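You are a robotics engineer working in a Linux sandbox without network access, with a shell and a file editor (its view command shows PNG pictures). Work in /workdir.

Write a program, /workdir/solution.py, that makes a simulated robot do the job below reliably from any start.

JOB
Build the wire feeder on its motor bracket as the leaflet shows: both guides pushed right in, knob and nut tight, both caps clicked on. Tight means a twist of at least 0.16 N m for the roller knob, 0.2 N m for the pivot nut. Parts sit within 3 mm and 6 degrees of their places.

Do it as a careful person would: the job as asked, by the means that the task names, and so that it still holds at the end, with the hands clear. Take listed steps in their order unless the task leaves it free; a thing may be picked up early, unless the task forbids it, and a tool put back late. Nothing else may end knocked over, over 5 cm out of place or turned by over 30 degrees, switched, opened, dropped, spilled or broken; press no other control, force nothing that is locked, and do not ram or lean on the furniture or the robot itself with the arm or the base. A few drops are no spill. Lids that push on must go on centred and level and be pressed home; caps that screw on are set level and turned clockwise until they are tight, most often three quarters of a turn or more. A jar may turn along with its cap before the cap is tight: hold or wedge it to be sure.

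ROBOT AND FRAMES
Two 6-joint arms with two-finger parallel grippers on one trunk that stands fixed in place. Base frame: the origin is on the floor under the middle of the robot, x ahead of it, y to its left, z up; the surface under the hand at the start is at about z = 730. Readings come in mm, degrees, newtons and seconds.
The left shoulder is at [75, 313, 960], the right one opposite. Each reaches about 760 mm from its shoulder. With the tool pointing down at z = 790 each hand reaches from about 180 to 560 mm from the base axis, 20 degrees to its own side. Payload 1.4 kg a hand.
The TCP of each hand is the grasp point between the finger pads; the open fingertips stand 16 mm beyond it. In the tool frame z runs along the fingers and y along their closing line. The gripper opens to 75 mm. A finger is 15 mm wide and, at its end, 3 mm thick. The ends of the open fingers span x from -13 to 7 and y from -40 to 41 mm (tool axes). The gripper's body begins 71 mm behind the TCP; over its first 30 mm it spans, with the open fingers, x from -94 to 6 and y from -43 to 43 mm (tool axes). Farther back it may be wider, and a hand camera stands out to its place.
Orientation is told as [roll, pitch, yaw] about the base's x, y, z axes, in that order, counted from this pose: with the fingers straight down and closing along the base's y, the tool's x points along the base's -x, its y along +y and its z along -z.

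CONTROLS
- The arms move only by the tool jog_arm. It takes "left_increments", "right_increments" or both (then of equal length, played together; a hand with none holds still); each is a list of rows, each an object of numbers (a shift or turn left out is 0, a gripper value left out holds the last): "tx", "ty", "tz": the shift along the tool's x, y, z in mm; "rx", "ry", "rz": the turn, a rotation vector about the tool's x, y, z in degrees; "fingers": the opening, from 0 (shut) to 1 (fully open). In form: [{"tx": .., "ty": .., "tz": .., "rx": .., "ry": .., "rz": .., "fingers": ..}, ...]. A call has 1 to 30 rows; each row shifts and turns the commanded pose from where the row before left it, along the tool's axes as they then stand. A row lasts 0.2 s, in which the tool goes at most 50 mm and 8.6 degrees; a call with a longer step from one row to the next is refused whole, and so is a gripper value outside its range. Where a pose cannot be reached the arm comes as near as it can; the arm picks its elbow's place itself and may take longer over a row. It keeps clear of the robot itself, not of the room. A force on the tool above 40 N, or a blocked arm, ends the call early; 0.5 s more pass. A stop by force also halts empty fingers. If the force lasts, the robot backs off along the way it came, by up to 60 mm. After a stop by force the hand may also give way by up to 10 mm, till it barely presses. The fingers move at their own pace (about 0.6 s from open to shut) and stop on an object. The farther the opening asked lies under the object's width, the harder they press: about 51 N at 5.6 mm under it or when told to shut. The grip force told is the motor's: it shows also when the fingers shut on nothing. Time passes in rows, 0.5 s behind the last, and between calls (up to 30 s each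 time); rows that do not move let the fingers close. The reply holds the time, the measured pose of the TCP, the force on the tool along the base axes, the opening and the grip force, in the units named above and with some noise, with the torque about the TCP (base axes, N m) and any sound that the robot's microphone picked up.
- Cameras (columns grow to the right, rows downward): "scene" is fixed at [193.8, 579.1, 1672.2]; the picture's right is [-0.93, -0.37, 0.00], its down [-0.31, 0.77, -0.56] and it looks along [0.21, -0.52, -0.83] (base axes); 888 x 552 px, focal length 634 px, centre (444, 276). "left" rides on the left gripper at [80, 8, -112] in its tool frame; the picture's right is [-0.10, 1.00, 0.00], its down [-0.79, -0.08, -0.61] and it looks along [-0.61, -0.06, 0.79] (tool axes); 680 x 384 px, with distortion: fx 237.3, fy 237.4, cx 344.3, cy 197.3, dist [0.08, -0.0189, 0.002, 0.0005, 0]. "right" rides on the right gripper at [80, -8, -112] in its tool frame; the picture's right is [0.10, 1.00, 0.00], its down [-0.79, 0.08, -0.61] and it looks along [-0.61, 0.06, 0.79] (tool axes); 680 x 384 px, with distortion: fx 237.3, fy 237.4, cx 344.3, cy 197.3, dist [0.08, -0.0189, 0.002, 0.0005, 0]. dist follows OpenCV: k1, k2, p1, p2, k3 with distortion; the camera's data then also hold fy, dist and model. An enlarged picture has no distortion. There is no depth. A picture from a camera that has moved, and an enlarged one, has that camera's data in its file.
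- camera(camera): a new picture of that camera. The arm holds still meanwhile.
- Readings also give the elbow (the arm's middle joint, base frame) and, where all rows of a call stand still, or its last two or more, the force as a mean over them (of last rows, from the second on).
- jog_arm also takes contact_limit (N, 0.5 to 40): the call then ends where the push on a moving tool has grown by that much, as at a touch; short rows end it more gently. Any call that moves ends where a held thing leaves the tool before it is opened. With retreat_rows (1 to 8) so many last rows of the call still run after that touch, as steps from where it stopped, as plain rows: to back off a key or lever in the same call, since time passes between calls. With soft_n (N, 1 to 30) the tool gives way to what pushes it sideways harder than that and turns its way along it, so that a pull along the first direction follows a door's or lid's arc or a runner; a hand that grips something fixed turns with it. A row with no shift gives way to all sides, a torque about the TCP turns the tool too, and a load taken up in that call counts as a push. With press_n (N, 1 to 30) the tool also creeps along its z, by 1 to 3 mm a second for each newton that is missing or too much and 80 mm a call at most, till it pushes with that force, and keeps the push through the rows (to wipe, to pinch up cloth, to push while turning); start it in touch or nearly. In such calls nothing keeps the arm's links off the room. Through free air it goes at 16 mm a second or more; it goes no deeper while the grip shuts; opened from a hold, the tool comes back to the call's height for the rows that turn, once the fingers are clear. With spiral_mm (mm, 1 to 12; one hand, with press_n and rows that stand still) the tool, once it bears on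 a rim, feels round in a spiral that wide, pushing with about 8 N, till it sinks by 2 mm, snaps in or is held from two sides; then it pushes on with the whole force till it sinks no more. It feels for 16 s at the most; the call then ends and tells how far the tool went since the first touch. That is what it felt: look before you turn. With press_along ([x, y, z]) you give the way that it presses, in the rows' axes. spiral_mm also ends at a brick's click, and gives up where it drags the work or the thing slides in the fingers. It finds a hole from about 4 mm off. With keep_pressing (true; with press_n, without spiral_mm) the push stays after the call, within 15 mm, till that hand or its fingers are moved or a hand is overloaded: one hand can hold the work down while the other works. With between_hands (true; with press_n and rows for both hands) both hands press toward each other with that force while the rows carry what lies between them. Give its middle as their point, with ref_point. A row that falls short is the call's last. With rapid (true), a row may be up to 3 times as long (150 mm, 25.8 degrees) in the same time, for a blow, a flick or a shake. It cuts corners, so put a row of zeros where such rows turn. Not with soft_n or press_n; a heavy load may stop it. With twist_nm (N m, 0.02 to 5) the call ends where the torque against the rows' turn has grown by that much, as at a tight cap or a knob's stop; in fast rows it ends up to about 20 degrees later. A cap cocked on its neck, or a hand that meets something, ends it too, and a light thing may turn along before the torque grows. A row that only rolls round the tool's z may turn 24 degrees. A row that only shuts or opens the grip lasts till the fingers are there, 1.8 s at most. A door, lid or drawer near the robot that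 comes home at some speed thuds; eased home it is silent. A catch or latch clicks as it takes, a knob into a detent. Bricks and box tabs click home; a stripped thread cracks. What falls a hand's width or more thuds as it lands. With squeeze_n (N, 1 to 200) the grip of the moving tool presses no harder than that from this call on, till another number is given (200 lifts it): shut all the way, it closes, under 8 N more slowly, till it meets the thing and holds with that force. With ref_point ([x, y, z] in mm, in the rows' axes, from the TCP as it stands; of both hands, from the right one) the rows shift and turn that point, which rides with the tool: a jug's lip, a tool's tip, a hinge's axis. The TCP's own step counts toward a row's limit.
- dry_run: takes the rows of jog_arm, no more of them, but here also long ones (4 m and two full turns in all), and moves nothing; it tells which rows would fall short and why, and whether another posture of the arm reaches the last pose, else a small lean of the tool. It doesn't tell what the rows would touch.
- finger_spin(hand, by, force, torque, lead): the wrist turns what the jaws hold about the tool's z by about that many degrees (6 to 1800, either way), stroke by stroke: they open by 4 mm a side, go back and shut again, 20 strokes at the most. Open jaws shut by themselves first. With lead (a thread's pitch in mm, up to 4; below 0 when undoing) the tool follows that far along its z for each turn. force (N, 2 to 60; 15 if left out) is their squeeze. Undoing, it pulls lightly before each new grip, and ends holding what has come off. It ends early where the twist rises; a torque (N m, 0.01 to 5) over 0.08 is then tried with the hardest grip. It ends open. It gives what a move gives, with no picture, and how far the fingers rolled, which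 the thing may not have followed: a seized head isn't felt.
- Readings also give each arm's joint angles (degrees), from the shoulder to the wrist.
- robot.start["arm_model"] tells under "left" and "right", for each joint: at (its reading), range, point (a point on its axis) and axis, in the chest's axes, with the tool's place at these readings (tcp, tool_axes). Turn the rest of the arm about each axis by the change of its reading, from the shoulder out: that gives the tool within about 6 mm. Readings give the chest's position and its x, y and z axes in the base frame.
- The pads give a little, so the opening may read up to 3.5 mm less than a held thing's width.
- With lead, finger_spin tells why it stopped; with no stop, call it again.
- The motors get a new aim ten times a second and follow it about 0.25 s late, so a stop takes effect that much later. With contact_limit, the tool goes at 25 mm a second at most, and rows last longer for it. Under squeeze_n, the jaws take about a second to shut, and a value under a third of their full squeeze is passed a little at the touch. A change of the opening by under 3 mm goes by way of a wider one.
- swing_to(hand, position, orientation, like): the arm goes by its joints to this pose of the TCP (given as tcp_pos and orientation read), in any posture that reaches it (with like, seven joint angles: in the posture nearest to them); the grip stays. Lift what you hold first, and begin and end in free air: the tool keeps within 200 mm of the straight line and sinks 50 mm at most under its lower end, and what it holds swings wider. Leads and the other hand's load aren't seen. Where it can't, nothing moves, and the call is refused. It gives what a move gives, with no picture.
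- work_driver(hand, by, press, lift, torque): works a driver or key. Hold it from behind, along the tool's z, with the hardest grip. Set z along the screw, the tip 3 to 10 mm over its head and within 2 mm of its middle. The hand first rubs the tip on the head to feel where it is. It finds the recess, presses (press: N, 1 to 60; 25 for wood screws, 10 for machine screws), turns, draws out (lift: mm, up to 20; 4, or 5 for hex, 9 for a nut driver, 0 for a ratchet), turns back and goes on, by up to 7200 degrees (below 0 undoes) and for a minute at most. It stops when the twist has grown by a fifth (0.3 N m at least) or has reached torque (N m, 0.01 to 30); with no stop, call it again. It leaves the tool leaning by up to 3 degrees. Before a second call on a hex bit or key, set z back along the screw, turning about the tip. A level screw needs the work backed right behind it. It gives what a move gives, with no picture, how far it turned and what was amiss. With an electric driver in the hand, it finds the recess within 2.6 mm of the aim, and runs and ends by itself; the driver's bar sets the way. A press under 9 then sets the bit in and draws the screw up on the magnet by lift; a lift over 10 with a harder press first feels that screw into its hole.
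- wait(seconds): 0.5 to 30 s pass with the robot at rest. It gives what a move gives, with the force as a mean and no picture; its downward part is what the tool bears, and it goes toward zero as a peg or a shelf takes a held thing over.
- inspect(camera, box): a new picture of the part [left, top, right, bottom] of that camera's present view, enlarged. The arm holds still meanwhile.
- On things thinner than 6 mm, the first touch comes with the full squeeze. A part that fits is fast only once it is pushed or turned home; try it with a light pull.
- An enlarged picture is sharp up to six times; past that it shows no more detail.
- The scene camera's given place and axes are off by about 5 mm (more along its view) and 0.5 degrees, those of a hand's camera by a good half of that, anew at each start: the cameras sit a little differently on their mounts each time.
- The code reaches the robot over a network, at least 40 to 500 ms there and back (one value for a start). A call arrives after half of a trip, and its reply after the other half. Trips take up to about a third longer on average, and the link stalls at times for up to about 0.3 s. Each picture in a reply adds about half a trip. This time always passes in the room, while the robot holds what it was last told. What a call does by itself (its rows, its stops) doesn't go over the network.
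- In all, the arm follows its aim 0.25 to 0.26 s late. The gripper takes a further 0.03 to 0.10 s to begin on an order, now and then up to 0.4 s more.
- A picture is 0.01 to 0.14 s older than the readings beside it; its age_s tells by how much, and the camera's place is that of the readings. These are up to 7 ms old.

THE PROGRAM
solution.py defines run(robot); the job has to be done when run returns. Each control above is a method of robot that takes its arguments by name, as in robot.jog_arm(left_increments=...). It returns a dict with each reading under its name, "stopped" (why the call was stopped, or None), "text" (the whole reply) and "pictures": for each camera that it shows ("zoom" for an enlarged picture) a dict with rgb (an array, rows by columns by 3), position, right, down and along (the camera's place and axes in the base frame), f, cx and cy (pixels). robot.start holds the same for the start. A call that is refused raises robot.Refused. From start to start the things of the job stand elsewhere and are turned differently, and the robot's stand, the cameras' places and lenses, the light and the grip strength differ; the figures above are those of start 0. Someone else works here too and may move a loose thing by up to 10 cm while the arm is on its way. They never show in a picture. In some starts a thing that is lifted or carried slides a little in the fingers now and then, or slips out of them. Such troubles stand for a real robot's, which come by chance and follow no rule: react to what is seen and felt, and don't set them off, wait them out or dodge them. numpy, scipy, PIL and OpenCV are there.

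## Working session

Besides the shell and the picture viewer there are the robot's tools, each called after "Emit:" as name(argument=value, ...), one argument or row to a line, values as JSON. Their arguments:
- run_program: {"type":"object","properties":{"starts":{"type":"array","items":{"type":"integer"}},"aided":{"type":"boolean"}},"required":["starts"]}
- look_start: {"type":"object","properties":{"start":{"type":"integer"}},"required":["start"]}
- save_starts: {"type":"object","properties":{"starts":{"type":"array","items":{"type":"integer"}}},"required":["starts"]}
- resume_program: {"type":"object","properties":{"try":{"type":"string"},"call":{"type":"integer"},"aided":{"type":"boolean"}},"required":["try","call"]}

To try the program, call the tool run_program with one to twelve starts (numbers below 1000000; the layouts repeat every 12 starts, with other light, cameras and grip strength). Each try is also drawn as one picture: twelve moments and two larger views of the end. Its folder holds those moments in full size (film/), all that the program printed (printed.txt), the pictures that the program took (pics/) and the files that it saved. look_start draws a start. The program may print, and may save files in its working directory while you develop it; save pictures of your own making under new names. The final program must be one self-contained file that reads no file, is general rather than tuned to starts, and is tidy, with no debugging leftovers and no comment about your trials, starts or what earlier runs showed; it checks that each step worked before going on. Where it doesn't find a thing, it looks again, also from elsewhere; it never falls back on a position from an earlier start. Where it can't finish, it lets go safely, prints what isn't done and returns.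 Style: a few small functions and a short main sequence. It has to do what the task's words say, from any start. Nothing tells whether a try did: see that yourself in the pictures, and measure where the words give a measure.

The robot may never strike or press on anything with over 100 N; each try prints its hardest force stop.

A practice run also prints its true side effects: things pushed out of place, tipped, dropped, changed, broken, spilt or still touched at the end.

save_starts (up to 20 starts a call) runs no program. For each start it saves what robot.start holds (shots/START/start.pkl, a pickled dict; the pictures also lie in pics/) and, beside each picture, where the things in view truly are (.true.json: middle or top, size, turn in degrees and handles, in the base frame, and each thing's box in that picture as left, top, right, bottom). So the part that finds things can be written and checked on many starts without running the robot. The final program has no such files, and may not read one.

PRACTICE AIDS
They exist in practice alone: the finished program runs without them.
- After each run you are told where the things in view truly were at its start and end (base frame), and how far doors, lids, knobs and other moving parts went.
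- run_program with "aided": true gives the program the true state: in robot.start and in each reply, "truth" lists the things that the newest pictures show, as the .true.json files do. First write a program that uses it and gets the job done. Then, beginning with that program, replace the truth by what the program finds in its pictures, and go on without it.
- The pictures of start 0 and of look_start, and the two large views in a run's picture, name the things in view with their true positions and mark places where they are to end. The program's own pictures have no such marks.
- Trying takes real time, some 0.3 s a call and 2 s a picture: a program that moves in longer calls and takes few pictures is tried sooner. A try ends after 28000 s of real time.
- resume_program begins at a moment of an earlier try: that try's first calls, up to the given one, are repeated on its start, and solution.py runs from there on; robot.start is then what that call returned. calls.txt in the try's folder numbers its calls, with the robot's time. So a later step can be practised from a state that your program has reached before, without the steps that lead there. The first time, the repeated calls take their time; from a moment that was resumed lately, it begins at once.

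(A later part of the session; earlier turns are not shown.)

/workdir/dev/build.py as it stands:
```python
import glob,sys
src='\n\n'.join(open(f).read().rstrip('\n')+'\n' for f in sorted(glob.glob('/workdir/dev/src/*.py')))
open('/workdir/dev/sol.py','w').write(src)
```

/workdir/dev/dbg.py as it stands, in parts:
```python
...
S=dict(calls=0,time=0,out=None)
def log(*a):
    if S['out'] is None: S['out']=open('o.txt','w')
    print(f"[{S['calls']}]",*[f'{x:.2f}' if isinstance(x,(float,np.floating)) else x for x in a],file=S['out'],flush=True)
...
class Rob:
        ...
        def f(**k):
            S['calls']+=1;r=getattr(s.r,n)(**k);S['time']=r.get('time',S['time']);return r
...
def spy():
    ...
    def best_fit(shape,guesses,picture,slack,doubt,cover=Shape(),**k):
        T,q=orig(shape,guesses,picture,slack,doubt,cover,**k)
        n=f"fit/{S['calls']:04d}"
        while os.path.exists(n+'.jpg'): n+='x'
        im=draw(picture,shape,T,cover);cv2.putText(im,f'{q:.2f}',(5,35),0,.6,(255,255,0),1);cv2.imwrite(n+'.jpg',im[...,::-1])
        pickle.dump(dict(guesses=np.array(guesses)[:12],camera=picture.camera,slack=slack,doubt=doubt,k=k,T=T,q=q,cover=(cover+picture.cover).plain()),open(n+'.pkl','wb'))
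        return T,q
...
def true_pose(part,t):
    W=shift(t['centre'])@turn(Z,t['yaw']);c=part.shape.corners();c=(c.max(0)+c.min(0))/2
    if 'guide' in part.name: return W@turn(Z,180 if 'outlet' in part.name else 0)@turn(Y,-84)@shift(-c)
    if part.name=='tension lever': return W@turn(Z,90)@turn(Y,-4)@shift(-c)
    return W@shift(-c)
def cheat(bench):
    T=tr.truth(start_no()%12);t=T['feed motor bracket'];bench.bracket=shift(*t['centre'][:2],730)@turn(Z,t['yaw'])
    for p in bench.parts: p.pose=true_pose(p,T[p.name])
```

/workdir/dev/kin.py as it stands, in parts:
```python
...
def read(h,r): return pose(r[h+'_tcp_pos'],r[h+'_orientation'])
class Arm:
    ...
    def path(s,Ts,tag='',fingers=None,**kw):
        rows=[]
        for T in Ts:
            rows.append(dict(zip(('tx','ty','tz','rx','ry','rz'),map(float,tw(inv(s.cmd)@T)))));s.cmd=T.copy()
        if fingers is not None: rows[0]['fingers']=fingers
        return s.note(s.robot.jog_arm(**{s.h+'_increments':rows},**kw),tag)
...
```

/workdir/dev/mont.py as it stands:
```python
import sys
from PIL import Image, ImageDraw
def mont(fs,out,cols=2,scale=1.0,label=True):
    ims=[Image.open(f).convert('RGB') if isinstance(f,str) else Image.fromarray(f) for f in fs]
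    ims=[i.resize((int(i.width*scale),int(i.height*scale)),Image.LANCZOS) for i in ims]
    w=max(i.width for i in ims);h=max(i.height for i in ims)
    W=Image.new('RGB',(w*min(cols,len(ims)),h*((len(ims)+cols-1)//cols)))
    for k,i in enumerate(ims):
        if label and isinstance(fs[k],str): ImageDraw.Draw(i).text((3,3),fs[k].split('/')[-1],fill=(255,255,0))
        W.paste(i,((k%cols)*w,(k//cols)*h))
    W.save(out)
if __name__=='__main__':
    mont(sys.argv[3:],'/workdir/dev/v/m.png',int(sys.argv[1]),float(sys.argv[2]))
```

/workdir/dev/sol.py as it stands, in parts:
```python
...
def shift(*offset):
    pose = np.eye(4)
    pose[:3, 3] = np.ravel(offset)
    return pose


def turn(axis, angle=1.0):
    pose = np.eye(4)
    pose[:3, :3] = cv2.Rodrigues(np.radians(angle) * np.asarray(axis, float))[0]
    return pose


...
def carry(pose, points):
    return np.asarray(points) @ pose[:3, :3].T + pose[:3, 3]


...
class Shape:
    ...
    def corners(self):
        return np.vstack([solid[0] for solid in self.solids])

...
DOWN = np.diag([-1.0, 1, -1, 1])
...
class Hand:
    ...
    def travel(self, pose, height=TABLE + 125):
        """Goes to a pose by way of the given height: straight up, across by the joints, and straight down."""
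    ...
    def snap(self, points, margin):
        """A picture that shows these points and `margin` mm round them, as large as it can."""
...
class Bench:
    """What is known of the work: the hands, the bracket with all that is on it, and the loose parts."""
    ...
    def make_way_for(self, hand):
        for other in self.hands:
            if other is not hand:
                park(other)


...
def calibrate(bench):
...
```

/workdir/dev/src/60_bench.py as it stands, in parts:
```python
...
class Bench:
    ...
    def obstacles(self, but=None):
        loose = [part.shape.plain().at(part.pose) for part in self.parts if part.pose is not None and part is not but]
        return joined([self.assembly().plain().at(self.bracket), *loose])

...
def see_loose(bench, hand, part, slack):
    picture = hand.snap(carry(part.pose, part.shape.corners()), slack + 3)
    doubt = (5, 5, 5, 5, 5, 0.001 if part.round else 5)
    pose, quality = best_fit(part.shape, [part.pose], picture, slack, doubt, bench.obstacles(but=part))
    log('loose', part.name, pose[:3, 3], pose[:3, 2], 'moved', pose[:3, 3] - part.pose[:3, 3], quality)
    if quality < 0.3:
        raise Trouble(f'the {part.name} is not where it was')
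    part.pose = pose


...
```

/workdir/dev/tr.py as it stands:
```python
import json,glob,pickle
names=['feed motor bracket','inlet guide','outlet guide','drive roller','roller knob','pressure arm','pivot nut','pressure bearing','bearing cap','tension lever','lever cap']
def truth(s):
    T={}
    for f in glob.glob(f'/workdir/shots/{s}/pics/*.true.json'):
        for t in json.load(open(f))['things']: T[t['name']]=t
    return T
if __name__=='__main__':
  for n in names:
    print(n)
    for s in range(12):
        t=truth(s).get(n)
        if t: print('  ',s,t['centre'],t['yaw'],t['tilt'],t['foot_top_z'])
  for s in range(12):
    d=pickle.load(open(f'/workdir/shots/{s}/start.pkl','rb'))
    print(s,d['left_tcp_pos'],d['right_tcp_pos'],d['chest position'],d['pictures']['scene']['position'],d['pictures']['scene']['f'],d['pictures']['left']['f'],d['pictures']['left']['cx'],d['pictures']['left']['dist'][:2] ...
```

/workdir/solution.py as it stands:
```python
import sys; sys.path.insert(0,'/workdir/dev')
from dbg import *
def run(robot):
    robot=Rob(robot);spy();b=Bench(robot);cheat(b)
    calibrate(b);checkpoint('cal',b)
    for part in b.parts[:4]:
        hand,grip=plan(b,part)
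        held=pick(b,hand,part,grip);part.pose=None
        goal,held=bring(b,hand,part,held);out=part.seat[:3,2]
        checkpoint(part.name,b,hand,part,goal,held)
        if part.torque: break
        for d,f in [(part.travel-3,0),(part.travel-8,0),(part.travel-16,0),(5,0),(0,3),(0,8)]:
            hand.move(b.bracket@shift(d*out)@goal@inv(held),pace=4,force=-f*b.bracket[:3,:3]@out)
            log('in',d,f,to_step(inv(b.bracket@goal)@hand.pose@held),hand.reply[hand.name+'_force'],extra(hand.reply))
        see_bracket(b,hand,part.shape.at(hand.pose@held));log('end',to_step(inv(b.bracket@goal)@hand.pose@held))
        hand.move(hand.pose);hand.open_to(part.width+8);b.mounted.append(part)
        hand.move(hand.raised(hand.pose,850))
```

Emit:
run_program(
  starts=[9,6,2],
)

```text
start 9: the program crashed; ended at 56 s after 29 calls; force stops 0; side effects: none; picture: runs/011_start9/film.png
truly, at the start (base frame, mm): feed motor bracket middle [410.0, -110.0, 781.0], turned -90.0 degrees; drive roller middle [261.0, 226.0, 736.0], turned -21.0 degrees; inlet guide middle [563.0, 148.0, 736.0], turned 121.0 degrees; outlet guide middle [426.0, -305.0, 746.0], turned 62.0 degrees; pressure arm middle [245.0, 9.0, 744.0], turned -73.0 degrees; pressure bearing middle [571.0, -161.0, 734.0], turned -62.0 degrees; tension lever middle [455.0, -227.0, 738.0], turned 84.0 degrees; roller knob middle [336.0, 11.0, 738.0], turned 64.0 degrees; pivot nut middle [564.0, -17.0, 737.0], turned -21.0 degrees; bearing cap middle [271.0, -328.0, 736.0], turned 139.0 degrees; lever cap middle [412.0, -391.0, 746.0], turned 115.0 degrees; roller parts board middle [410.0, 130.0, 742.0], turned -90.0 degrees; lever parts board middle [472.0, -360.0, 742.0],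 turned -91.0 degrees; wire feeder leaflet middle [740.0, -138.0, 863.0], turned -89.0 degrees
truly, at the end (base frame, mm): feed motor bracket middle [410.0, -110.0, 781.0], turned -90.0 degrees; drive roller middle [261.0, 226.0, 736.0], turned -21.0 degrees; inlet guide middle [563.0, 148.0, 736.0], turned 121.0 degrees; outlet guide middle [426.0, -305.0, 746.0], turned 62.0 degrees; pressure arm middle [245.0, 9.0, 744.0], turned -73.0 degrees; pressure bearing middle [571.0, -161.0, 734.0], turned -62.0 degrees; tension lever middle [455.0, -227.0, 738.0], turned 84.0 degrees; roller knob middle [336.0, 11.0, 738.0], turned 64.0 degrees; pivot nut middle [564.0, -17.0, 737.0], turned -21.0 degrees; bearing cap middle [271.0, -328.0, 736.0], turned 139.0 degrees; lever cap middle [412.0, -391.0, 746.0], turned 115.0 degrees; lever parts board middle [472.0, -360.0, 742.0], turned -91.0 degrees; wire feeder leaflet middle [740.0, -138.0, 863.0], turned -89.0 degrees; roller parts board middle [410.0, 130.0, 742.0], turned -90.0 degrees; base castor middle [527.0, -632.0, 755.0], turned 8.0 degrees
truly, parts that move: castor wheel turns from 0 (shut) to 360 (open) degrees: -0.1 at the start, -0.1 to -0.1 on the way, -0.1 at the end; castor fork turns from 0 (shut) to 360 (open) degrees: -1.6 at the start, -1.6 to -1.6 on the way, -1.6 at the end
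Traceback (most recent call last):
  File "solution.py", line 7, in run
    hand,grip=plan(b,part)
              ~~~~^^^^^^^^
  File "/workdir/dev/sol.py", line 810, in plan
    log('plan', part.name, best[0], best[1].name, SPINS[best[3][0]], TILTS[best[3][1]], best[3][2])
                                    ~~~~^^^
IndexError: tuple index out of range

start 6: the program crashed; ended at 76 s after 34 calls; force stops 0; side effects: none; picture: runs/011_start6/film.png
truly, at the start (base frame, mm): feed motor bracket middle [422.0, -55.0, 781.0], turned -45.0 degrees; drive roller middle [542.0, 298.0, 736.0], turned 126.0 degrees; inlet guide middle [515.0, 224.0, 746.0], turned 109.0 degrees; outlet guide middle [422.0, -286.0, 746.0], turned 177.0 degrees; pressure arm middle [318.0, 245.0, 744.0], turned -128.0 degrees; pressure bearing middle [537.0, -262.0, 744.0], turned -88.0 degrees; tension lever middle [563.0, -206.0, 738.0], turned 80.0 degrees; roller knob middle [374.0, 107.0, 748.0], turned -13.0 degrees; pivot nut middle [549.0, 168.0, 747.0], turned -165.0 degrees; bearing cap middle [299.0, -346.0, 736.0], turned 138.0 degrees; lever cap middle [485.0, -461.0, 736.0], turned -177.0 degrees; roller parts board middle [466.0, 166.0, 742.0], turned -89.0 degrees; locking peg middle [322.0, -664.0, 747.0], turned -90.0 degrees; castor wheel middle [425.0, -601.0, 746.0], turned to -0.1 degrees (shut 0.0, open 360.0); castor bag middle [433.0, -628.0, 751.0]; castor fork middle [433.0, -620.0, 750.0], turned to -1.6 degrees (shut 0.0, open 360.0)
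truly, at the end (base frame, mm): feed motor bracket middle [422.0, -55.0, 781.0], turned -45.0 degrees; drive roller middle [542.0, 298.0, 736.0], turned 126.0 degrees; inlet guide middle [515.0, 224.0, 746.0], turned 109.0 degrees; outlet guide middle [422.0, -286.0, 746.0], turned 177.0 degrees; pressure arm middle [318.0, 245.0, 744.0], turned -128.0 degrees; pressure bearing middle [537.0, -262.0, 744.0], turned -88.0 degrees; tension lever middle [563.0, -206.0, 738.0], turned 80.0 degrees; roller knob middle [374.0, 107.0, 748.0], turned -13.0 degrees; pivot nut middle [549.0, 168.0, 747.0], turned -165.0 degrees; bearing cap middle [299.0, -346.0, 736.0], turned 138.0 degrees; lever cap middle [485.0, -461.0, 736.0], turned -177.0 degrees; roller parts board middle [466.0, 166.0, 742.0], turned -89.0 degrees; castor wheel middle [425.0, -601.0, 746.0], turned to -0.1 degrees (shut 0.0, open 360.0); castor fork middle [433.0, -620.0, 750.0], turned to -1.6 degrees (shut 0.0, open 360.0); castor bag middle [433.0, -628.0, 751.0]; lever parts board middle [460.0, -300.0, 742.0], turned -90.0 degrees
truly, parts that move: castor wheel turns from 0 (shut) to 360 (open) degrees: -0.1 at the start, -0.1 to -0.1 on the way, -0.1 at the end; castor fork turns from 0 (shut) to 360 (open) degrees: -1.6 at the start, -1.6 to -1.6 on the way, -1.6 at the end
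Traceback (most recent call last):
  File "solution.py", line 8, in run
    held=pick(b,hand,part,grip);part.pose=None
  File "/workdir/dev/sol.py", line 818, in pick
    see_loose(bench, hand, part, 15)
    ~~~~~~~~~^^^^^^^^^^^^^^^^^^^^^^^
  File "/workdir/dev/sol.py", line 767, in see_loose
    raise Trouble(f'the {part.name} is not where it was')
sol.Trouble: the inlet guide is not where it was

start 2: the program crashed; ended at 80 s after 34 calls; force stops 0; side effects: none; picture: runs/011_start2/film.png
truly, at the start (base frame, mm): feed motor bracket middle [404.0, -28.0, 781.0], turned -102.0 degrees; drive roller middle [572.0, 2.0, 736.0], turned -159.0 degrees; inlet guide middle [566.0, 283.0, 736.0], turned -154.0 degrees; outlet guide middle [383.0, -188.0, 736.0], turned -143.0 degrees; pressure arm middle [222.0, 230.0, 744.0], turned -31.0 degrees; pressure bearing middle [286.0, -161.0, 734.0], turned 139.0 degrees; tension lever middle [249.0, -405.0, 738.0], turned -161.0 degrees; roller knob middle [337.0, 140.0, 748.0], turned -90.0 degrees; pivot nut middle [440.0, 120.0, 747.0], turned 38.0 degrees; bearing cap middle [258.0, -306.0, 746.0], turned -8.0 degrees; lever cap middle [356.0, -337.0, 746.0], turned 100.0 degrees; roller parts board middle [410.0, 180.0, 742.0], turned -90.0 degrees; lever parts board middle [359.0, -324.0, 742.0], turned -82.0 degrees
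truly, at the end (base frame, mm): feed motor bracket middle [404.0, -28.0, 781.0], turned -102.0 degrees; drive roller middle [572.0, 2.0, 736.0], turned -159.0 degrees; inlet guide middle [566.0, 283.0, 736.0], turned -154.0 degrees; outlet guide middle [383.0, -188.0, 736.0], turned -143.0 degrees; pressure arm middle [222.0, 230.0, 744.0], turned -31.0 degrees; pressure bearing middle [286.0, -161.0, 734.0], turned 139.0 degrees; tension lever middle [249.0, -405.0, 738.0], turned -161.0 degrees; roller knob middle [337.0, 140.0, 748.0], turned -90.0 degrees; pivot nut middle [440.0, 120.0, 747.0], turned 38.0 degrees; bearing cap middle [258.0, -306.0, 746.0], turned -8.0 degrees; lever cap middle [356.0, -337.0, 746.0], turned 100.0 degrees; roller parts board middle [410.0, 180.0, 742.0], turned -90.0 degrees; lever parts board middle [359.0, -324.0, 742.0], turned -82.0 degrees; castor wheel middle [375.0, -601.0, 746.0], turned to -0.1 degrees (shut 0.0, open 360.0); castor bag middle [383.0, -628.0, 751.0]; castor fork middle [383.0, -620.0, 750.0], turned to -1.6 degrees (shut 0.0, open 360.0)
truly, parts that move: castor wheel turns from 0 (shut) to 360 (open) degrees: -0.1 at the start, -0.1 to -0.1 on the way, -0.1 at the end; castor fork turns from 0 (shut) to 360 (open) degrees: -1.6 at the start, -1.6 to -1.6 on the way, -1.6 at the end
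Traceback (most recent call last):
  File "solution.py", line 8, in run
    held=pick(b,hand,part,grip);part.pose=None
  File "/workdir/dev/sol.py", line 818, in pick
    see_loose(bench, hand, part, 15)
    ~~~~~~~~~^^^^^^^^^^^^^^^^^^^^^^^
  File "/workdir/dev/sol.py", line 767, in see_loose
    raise Trouble(f'the {part.name} is not where it was')
sol.Trouble: the inlet guide is not where it was
```

```bash
cd /workdir && cut -c1-220 runs/011_start6/o.txt; grep -v offsets runs/011_start9/o.txt | cut -c1-200;  grep -v offsets runs/011_start2/o.txt | cut -c1-200; python3 dev/mont.py 3 0.9 $(ls runs/011_start6/fit/*.jpg | sed -n '1,5p;9,11p;15p') $(ls runs/011_start2/fit/*.jpg | tail -3)
```

```text
[3] mount left [ 1.75  0.96 -4.31  0.   -0.   -0.  ] 0.85
[4] bracket left [-6.18  8.82 -1.09  0.75  2.09 -1.53] 0.77
[4] offsets [432.2  -59.3  -46.55  -0.     0.39  -0.55  -1.89  -0.79  -0.01   0.     0.     0.     0.     0.     0.  ] [0. 0. 0. 0. 0. 0.]
[6] bracket left [ 1.61 -0.22  0.54  0.1  -0.14  0.3 ] 0.76
[6] offsets [431.1  -58.26 -45.97  -0.    -0.12   0.36  -2.28  -0.79   0.44   0.     0.     0.     0.     0.     0.  ] [0.26 0.37 0.08 0.02 0.11 0.41]
[8] bracket left [-0.89  2.06 -1.39  0.43  0.17  0.4 ] 0.68
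[8] offsets [432.71 -59.16 -45.4    0.     0.21  -0.21  -2.15  -0.83   0.92   0.     0.     0.     0.     0.     0.  ] [0.28 0.76 0.25 0.41 0.07 0.54]
[11] bracket left [-1.54 -0.72 -2.19 -0.07  0.42 -0.14] 0.77
[11] offsets [431.54 -59.3  -45.58  -0.    -0.01   0.06  -2.26  -0.98   0.81   0.     0.     0.     0.     0.     0.  ] [0.42 0.7  0.81 0.41 0.52 0.44]
[13] bracket left [ 0.16 -1.53 -0.73 -0.17 -0.03  0.05] 0.71
[13] offsets [431.65 -59.67 -45.61   0.     0.04  -0.05  -2.2   -0.96   0.75   0.     0.     0.     0.     0.     0.  ] [0.45 0.8  0.8  0.38 0.46 0.42]
[15] bracket left [-0.07  0.67  0.87  0.27 -0.05 -0.11] 0.73
[15] offsets [431.63 -59.93 -45.66   0.     0.1   -0.1   -2.21  -1.02   0.74   0.     0.     0.     0.     0.     0.  ] [0.43 0.72 0.75 0.56 0.4  0.38]
[18] mount right [ 2.64 -0.82 -3.76  0.   -0.    0.  ] 0.91
[19] bracket right [-8.13 -8.92 -1.87 -1.55  0.06  2.37] 0.78
[19] offsets [433.28 -58.25 -45.39   0.26   0.1   -0.1   -2.21  -1.02   0.75  -0.83   0.24  -0.54  -1.23   0.26  -1.26] [0.39 0.67 0.7  0.52 0.37 0.35]
[21] bracket right [-0.55 -0.4   1.91 -0.31  0.05  0.21] 0.72
[21] offsets [434.47 -56.98 -45.2    0.45   0.1   -0.1   -2.21  -1.02   0.75  -0.86   0.46  -0.67  -1.49   0.3   -1.14] [0.43 0.63 0.74 0.56 0.38 0.36]
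[23] bracket right [-0.33  1.2   0.12  0.12  0.15 -0.22] 0.68
[23] offsets [434.31 -57.13 -45.23   0.43   0.09  -0.09  -2.21  -1.02   0.74  -0.87   0.3   -0.41  -1.62   0.28  -1.08] [0.39 0.63 0.71 0.57 0.36 0.39]
[25] bracket right [ 0.04 -3.62 -1.18 -0.13  0.24 -0.04] 0.82
[25] offsets [432.55 -58.73 -45.54   0.17   0.07  -0.05  -2.22  -1.03   0.7   -0.91  -0.2    0.3   -1.9    0.32  -1.38] [0.43 0.83 0.77 0.59 0.46 0.36]
[27] bracket right [-0.83  0.96 -0.32  0.18  0.05 -0.05] 0.75
[27] offsets [432.6  -58.81 -45.51   0.17   0.08  -0.07  -2.22  -1.02   0.72  -0.94  -0.22   0.31  -1.89   0.31  -1.29] [0.45 0.83 0.75 0.57 0.43 0.35]
[29] bracket right [-1.07 -1.11  0.36  0.1   0.49 -0.09] 0.76
[29] offsets [432.22 -59.05 -45.59   0.12   0.06  -0.05  -2.22  -1.03   0.69  -0.9   -0.32   0.47  -2.     0.25  -1.4 ] [0.46 0.8  0.76 0.58 0.5  0.35]
[29] CHECKPOINT cal t 60.50 cpu 4.60
[29] plan inlet guide 9.16 left 180 90.00 7
[34] loose inlet guide [530.51 201.29 738.64] [ 0.33 -0.94  0.11] moved [ 11.95 -12.37  -8.51] 0.17
[3] mount left [ 2.51 -2.77  0.5  -0.   -0.    0.  ] 0.76
[4] bracket left [22.61  1.72 10.49  2.53 -2.54 -1.16] 0.68
[6] bracket left [-1.82  2.08  0.29  0.45  0.25  0.18] 0.76
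[8] bracket left [ 1.    1.06  1.18  0.12 -0.13  0.09] 0.78
[11] bracket left [-0.47  0.59  0.66 -0.47 -0.31  0.2 ] 0.79
[13] bracket left [ 1.35 -2.2   0.28 -0.21 -0.14 -0.33] 0.73
[15] bracket left [-1.3   0.67 -0.18  0.01  0.18  0.23] 0.66
[18] mount right [ 3.66 -1.21 -3.07  0.    0.   -0.  ] 0.64
[19] bracket right [-6.96 11.52 -0.76 -0.72  1.58  1.19] 0.84
[21] bracket right [-1.05 -1.52  0.87 -0.55  0.01 -0.02] 0.67
[23] bracket right [ 0.25 -0.85 -4.05 -0.46 -0.07 -0.26] 0.72
[25] bracket right [-1.86  2.08  0.59  0.52  0.23 -0.04] 0.71
[27] bracket right [-1.81  0.03 -0.69  0.08  0.59  0.18] 0.74
[29] bracket right [-1.37 -2.44  0.3   0.13  0.7  -0.04] 0.67
[29] CHECKPOINT cal t 56.00 cpu 4.41
[3] mount left [ 0.21 -2.53  0.89  0.   -0.   -0.  ] 0.88
[4] bracket left [-8.97 -7.33 -2.64 -3.01  1.57 -3.88] 0.76
[6] bracket left [-6.07 -1.85 -0.83 -0.25  0.17  0.21] 0.67
[8] bracket left [ 0.46  0.12 -0.35  0.02 -0.18  0.34] 0.76
[10] bracket left [ 1.61 -0.26  2.07  0.06 -0.07 -0.02] 0.75
[13] bracket left [ 0.99  0.29 -1.48  0.05 -0.42  0.34] 0.72
[15] bracket left [ 1.63  0.43  1.39  0.19 -0.42 -0.25] 0.70
[18] mount right [ 0.78  1.56 -0.79  0.    0.   -0.  ] 0.84
[19] bracket right [-13.41 -21.58   2.44  -0.25   2.41   0.39] 0.74
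[21] bracket right [-4.46 -1.81  0.4  -0.42  0.85  0.21] 0.56
[23] bracket right [-3.65  3.98  2.32  0.56  0.38 -0.24] 0.75
[25] bracket right [-1.56  0.38  2.81  0.06  0.09  0.19] 0.75
[27] bracket right [ 0.75  2.75 -0.18  0.39 -0.02 -0.61] 0.74
[29] bracket right [ 1.87 -0.77 -1.48  0.06 -0.03  0.08] 0.63
[29] CHECKPOINT cal t 64.30 cpu 4.70
[29] plan inlet guide 4.37 left 0 -97.50 4
[34] loose inlet guide [588.51 276.43 746.63] [0.9  0.43 0.1 ] moved [ 12.68 -11.37   9.48] 0.12
```

View /workdir/dev/v/m.png

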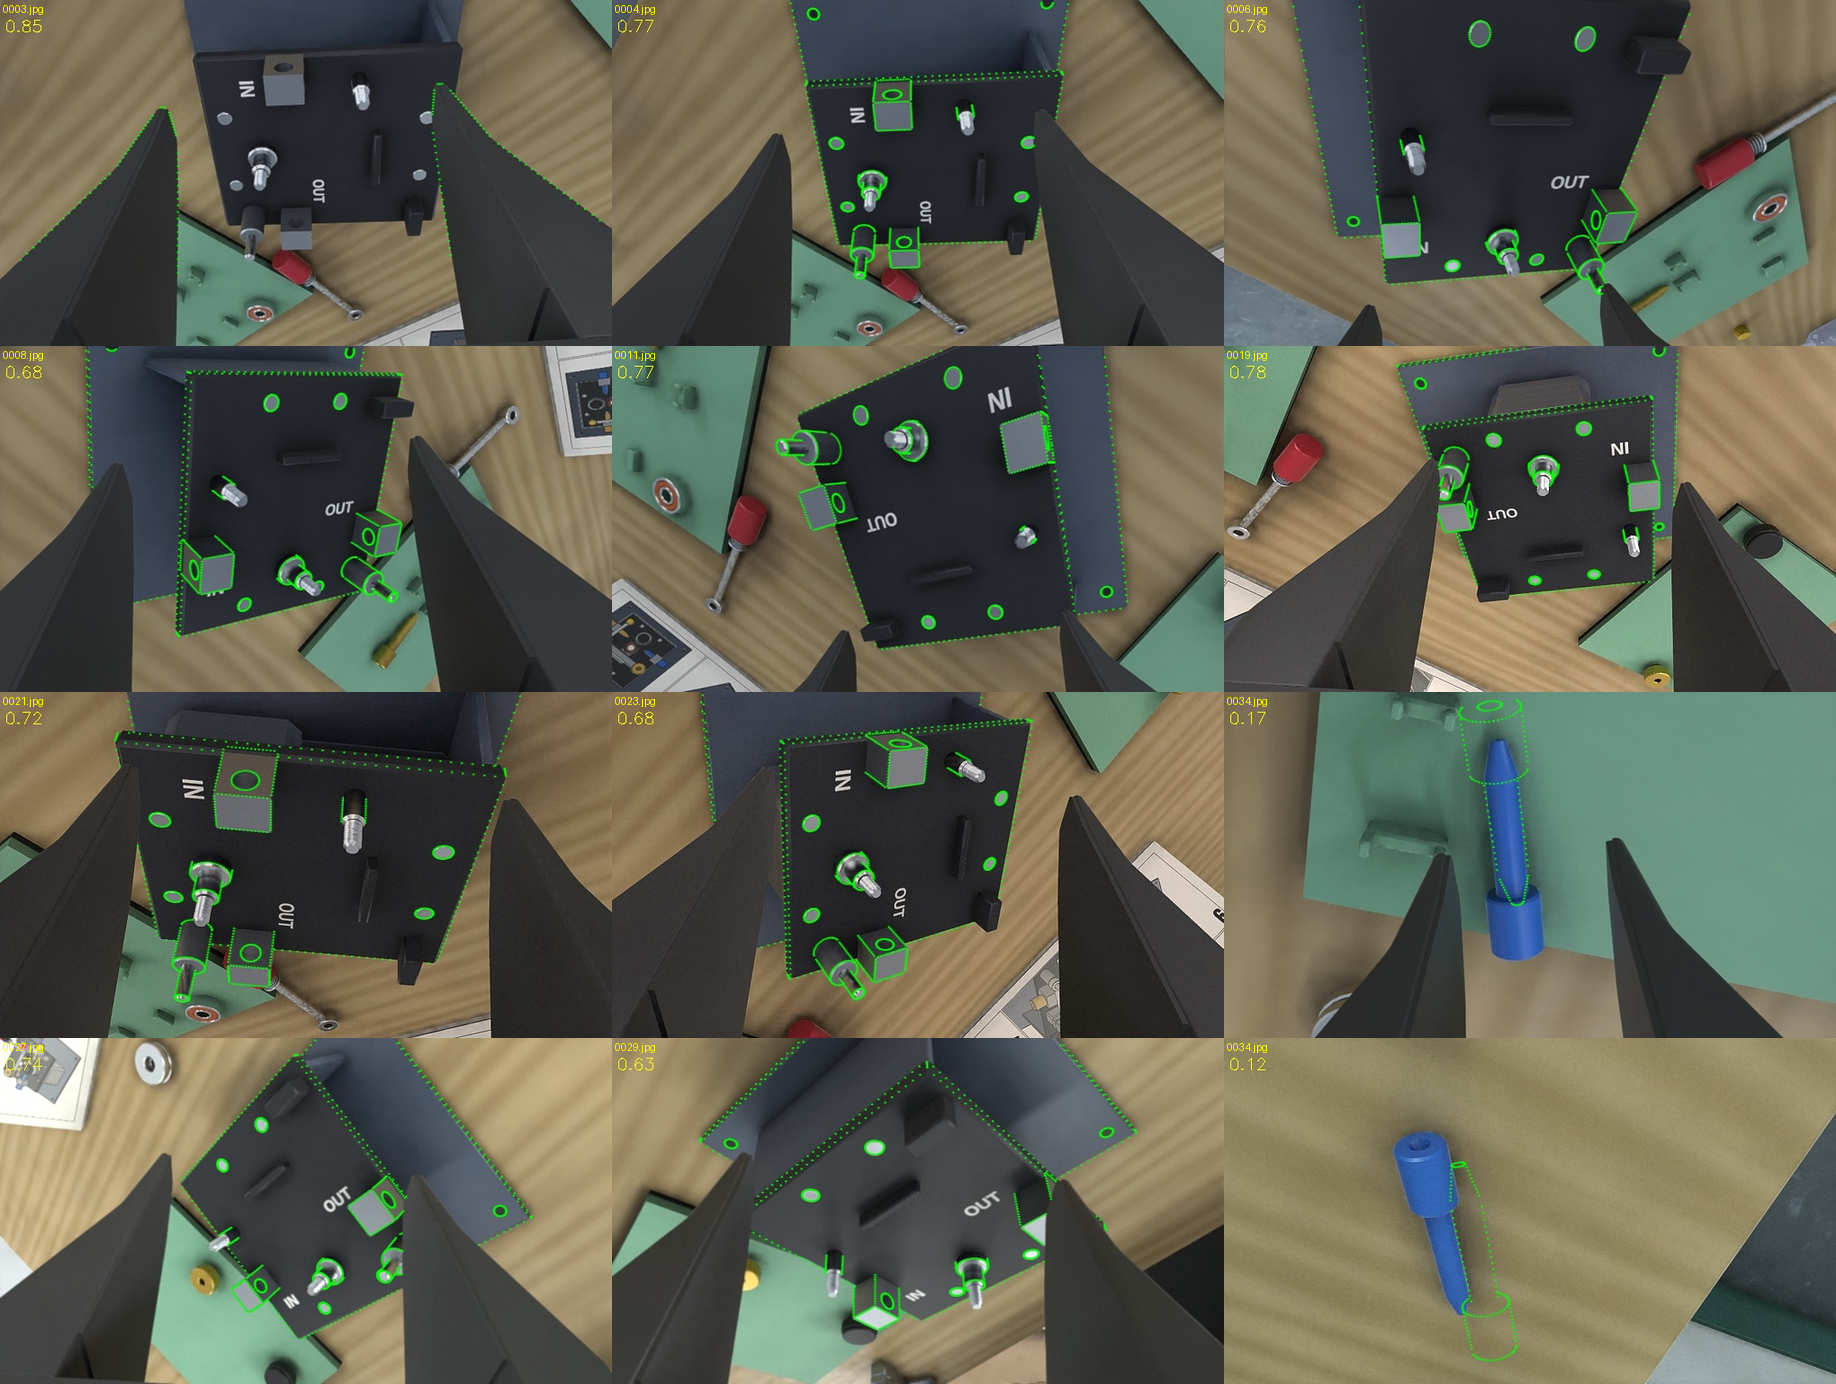

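```bash
cd /workdir/dev && sed -i "s/180 if 'outlet' in part.name else 0/0 if 'outlet' in part.name else 180/" dbg.py && cat >> dbg.py <<'E'
def guarded(f):
    def run(robot):
        import traceback
        spy()
        try: f(Rob(robot))
        except Exception: log(traceback.format_exc()[-1500:])
        log('END t',S['time'],'cpu',time.process_time())
    return run
E
python3 - <<'E'
s=open('src/60_bench.py').read()
s=s.replace("best_fit(part.shape, [part.pose], picture, slack, doubt, bench.obstacles(but=part))","best_fit(part.shape, [shift(c)@turn(Z,a)@shift(-c)@part.pose for c in [carry(part.pose,part.shape.corners()).mean(0)] for a in (0,10,-10,20,-20,180)], picture, slack, doubt, bench.obstacles(but=part))")
open('src/60_bench.py','w').write(s)
s=open('../solution.py').read().replace('def run','@guarded\ndef run').replace('robot=Rob(robot);spy();','')
open('../solution.py','w').write(s)
E
python3 build.py
```

```text
(no output)
```

Emit:
run_program(
  starts=[6,2],
)

```text
start 6: the program ran to its end; ended at 79 s after 35 calls; force stops 0; side effects: none; picture: runs/012_start6/film.png
truly, at the start (base frame, mm): feed motor bracket middle [422.0, -55.0, 781.0], turned -45.0 degrees; drive roller middle [542.0, 298.0, 736.0], turned 126.0 degrees; inlet guide middle [515.0, 224.0, 746.0], turned 109.0 degrees; outlet guide middle [422.0, -286.0, 746.0], turned 177.0 degrees; pressure arm middle [318.0, 245.0, 744.0], turned -128.0 degrees; pressure bearing middle [537.0, -262.0, 744.0], turned -88.0 degrees; tension lever middle [563.0, -206.0, 738.0], turned 80.0 degrees; roller knob middle [374.0, 107.0, 748.0], turned -13.0 degrees; pivot nut middle [549.0, 168.0, 747.0], turned -165.0 degrees; bearing cap middle [299.0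, -346.0, 736.0], turned 138.0 degrees; lever cap middle [485.0, -461.0, 736.0], turned -177.0 degrees; roller parts board middle [466.0, 166.0, 742.0], turned -89.0 degrees; locking peg middle [322.0, -664.0, 747.0], turned -90.0 degrees; castor wheel middle [425.0, -601.0, 746.0], turned to -0.1 degrees (shut 0.0, open 360.0); castor bag middle [433.0, -628.0, 751.0]; castor fork middle [433.0, -620.0, 750.0], turned to -1.6 degrees (shut 0.0, open 360.0)
truly, at the end (base frame, mm): feed motor bracket middle [422.0, -55.0, 781.0], turned -45.0 degrees; drive roller middle [542.0, 298.0, 736.0], turned 126.0 degrees; inlet guide middle [421.0, 298.0, 736.0], turned -176.0 degrees; outlet guide middle [422.0, -286.0, 746.0], turned 177.0 degrees; pressure arm middle [318.0, 245.0, 744.0], turned -128.0 degrees; pressure bearing middle [537.0, -262.0, 744.0], turned -88.0 degrees; tension lever middle [563.0, -206.0, 738.0], turned 80.0 degrees; roller knob middle [374.0, 107.0, 748.0], turned -13.0 degrees; pivot nut middle [549.0, 168.0, 747.0], turned -165.0 degrees; bearing cap middle [299.0, -346.0, 736.0], turned 138.0 degrees; lever cap middle [485.0, -461.0, 736.0], turned -177.0 degrees; roller parts board middle [466.0, 166.0, 742.0], turned -89.0 degrees; castor wheel middle [425.0, -601.0, 746.0], turned to -0.1 degrees (shut 0.0, open 360.0); castor fork middle [433.0, -620.0, 750.0], turned to -1.6 degrees (shut 0.0, open 360.0); castor bag middle [433.0, -628.0, 751.0]; lever parts board middle [460.0, -300.0, 742.0], turned -90.0 degrees
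truly, parts that move: castor wheel turns from 0 (shut) to 360 (open) degrees: -0.1 at the start, -0.1 to -0.1 on the way, -0.1 at the end; castor fork turns from 0 (shut) to 360 (open) degrees: -1.6 at the start, -1.6 to -1.6 on the way, -1.6 at the end

start 2: the program ran to its end; ended at 80 s after 34 calls; force stops 0; side effects: none; picture: runs/012_start2/film.png
truly, at the start (base frame, mm): feed motor bracket middle [404.0, -28.0, 781.0], turned -102.0 degrees; drive roller middle [572.0, 2.0, 736.0], turned -159.0 degrees; inlet guide middle [566.0, 283.0, 736.0], turned -154.0 degrees; outlet guide middle [383.0, -188.0, 736.0], turned -143.0 degrees; pressure arm middle [222.0, 230.0, 744.0], turned -31.0 degrees; pressure bearing middle [286.0, -161.0, 734.0], turned 139.0 degrees; tension lever middle [249.0, -405.0, 738.0], turned -161.0 degrees; roller knob middle [337.0, 140.0, 748.0], turned -90.0 degrees; pivot nut middle [440.0, 120.0, 747.0], turned 38.0 degrees; bearing cap middle [258.0, -306.0, 746.0], turned -8.0 degrees; lever cap middle [356.0, -337.0, 746.0], turned 100.0 degrees; roller parts board middle [410.0, 180.0, 742.0], turned -90.0 degrees; lever parts board middle [359.0, -324.0, 742.0], turned -82.0 degrees
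truly, at the end (base frame, mm): feed motor bracket middle [404.0, -28.0, 781.0], turned -102.0 degrees; drive roller middle [572.0, 2.0, 736.0], turned -159.0 degrees; inlet guide middle [566.0, 283.0, 736.0], turned -154.0 degrees; outlet guide middle [383.0, -188.0, 736.0], turned -143.0 degrees; pressure arm middle [222.0, 230.0, 744.0], turned -31.0 degrees; pressure bearing middle [286.0, -161.0, 734.0], turned 139.0 degrees; tension lever middle [249.0, -405.0, 738.0], turned -161.0 degrees; roller knob middle [337.0, 140.0, 748.0], turned -90.0 degrees; pivot nut middle [440.0, 120.0, 747.0], turned 38.0 degrees; bearing cap middle [258.0, -306.0, 746.0], turned -8.0 degrees; lever cap middle [356.0, -337.0, 746.0], turned 100.0 degrees; roller parts board middle [410.0, 180.0, 742.0], turned -90.0 degrees; lever parts board middle [359.0, -324.0, 742.0], turned -82.0 degrees; castor wheel middle [375.0, -601.0, 746.0], turned to -0.1 degrees (shut 0.0, open 360.0); castor bag middle [383.0, -628.0, 751.0]; castor fork middle [383.0, -620.0, 750.0], turned to -1.6 degrees (shut 0.0, open 360.0)
truly, parts that move: castor wheel turns from 0 (shut) to 360 (open) degrees: -0.1 at the start, -0.1 to -0.1 on the way, -0.1 at the end; castor fork turns from 0 (shut) to 360 (open) degrees: -1.6 at the start, -1.6 to -1.6 on the way, -1.6 at the end
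```

```bash
cd /workdir && for s in 6 2; do sed -n '/CHECKPOINT cal/,$p' runs/012_start$s/o.txt | cut -c1-200; done
```

```text
[29] CHECKPOINT cal t 60.20 cpu 4.46
[29] plan inlet guide 3.61 left 180 75.00 8
[35] loose inlet guide [524.51 222.7  750.16] [ 0.32 -0.94  0.1 ] moved [ 13.08 -11.65   3.01] 0.16
[35] Traceback (most recent call last):
  File "/workdir/dev/dbg.py", line 65, in run
    try: f(Rob(robot))
         ~^^^^^^^^^^^^
  File "solution.py", line 9, in run
    held=pick(b,hand,part,grip);part.pose=None
  File "/workdir/dev/sol.py", line 818, in pick
    see_loose(bench, hand, part, 15)
    ~~~~~~~~~^^^^^^^^^^^^^^^^^^^^^^^
  File "/workdir/dev/sol.py", line 767, in see_loose
    raise Trouble(f'the {part.name} is not where it was')
sol.Trouble: the inlet guide is not where it was

[35] END t 78.50 cpu 4.79
[29] CHECKPOINT cal t 64.20 cpu 4.77
[29] plan inlet guide 3.75 left 180 75.00 8
[34] loose inlet guide [582.56 273.57 749.07] [0.9  0.43 0.11] moved [26.39 -4.63 11.92] 0.16
[34] Traceback (most recent call last):
  File "/workdir/dev/dbg.py", line 65, in run
    try: f(Rob(robot))
         ~^^^^^^^^^^^^
  File "solution.py", line 9, in run
    held=pick(b,hand,part,grip);part.pose=None
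  File "/workdir/dev/sol.py", line 818, in pick
    see_loose(bench, hand, part, 15)
    ~~~~~~~~~^^^^^^^^^^^^^^^^^^^^^^^
  File "/workdir/dev/sol.py", line 767, in see_loose
    raise Trouble(f'the {part.name} is not where it was')
sol.Trouble: the inlet guide is not where it was

[34] END t 79.40 cpu 5.07
```

```bash
cd /workdir && python3 dev/mont.py 2 0.8 runs/012_start6/fit/0035.jpg runs/012_start2/fit/0034.jpg
```

```text
(no output)
```

View /workdir/dev/v/m.png

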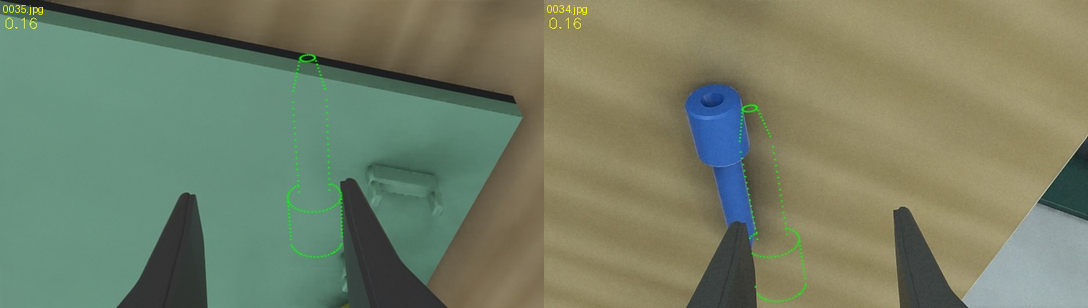

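```bash
cd /workdir && df -h . | tail -1 && cat > solution.py <<'E'
import sys; sys.path.insert(0,'/workdir/dev')
from dbg import *
@guarded
def run(robot):
    b=Bench(robot);cheat(b);out=[];B0=b.bracket.copy()
    def keep(tag,h,p): p.rgb=p.rgb.astype(np.uint8);out.append((tag,h.name,p))
    h=b.hands[0];b.make_way_for(h);h.travel(shift(340,80,950)@turn(Y,-15)@DOWN)
    keep('first',h,h.snap(np.array([(x,y,780) for x in(280,600) for y in(-220,200)]),0))
    calibrate(b)
    for h in b.hands[::-1]:
        b.make_way_for(h)
        for x,lean,x0,x1 in((230,0,150,350),(380,5,320,520),(490,18,480,690)):
            h.travel(shift(x,240*h.side,945)@turn(Y,-lean)@DOWN)
            for y0,y1 in((-50,270),(230,550)):
                keep('tile',h,h.snap(np.array([(a,y*h.side,740) for a in(x0,x1) for y in(y0,y1)]),0))
            for p in b.parts:
                c=carry(p.pose,p.shape.corners());m=c.mean(0)
                if x0<m[0]<x1 and m[1]*h.side>-50: keep(p.name,h,h.snap(c,15))
    pickle.dump((b.bracket,B0,out),open('survey.pkl','wb'))
E
```

```text
/dev/vda        252G  2.4G   79G   3% /
```

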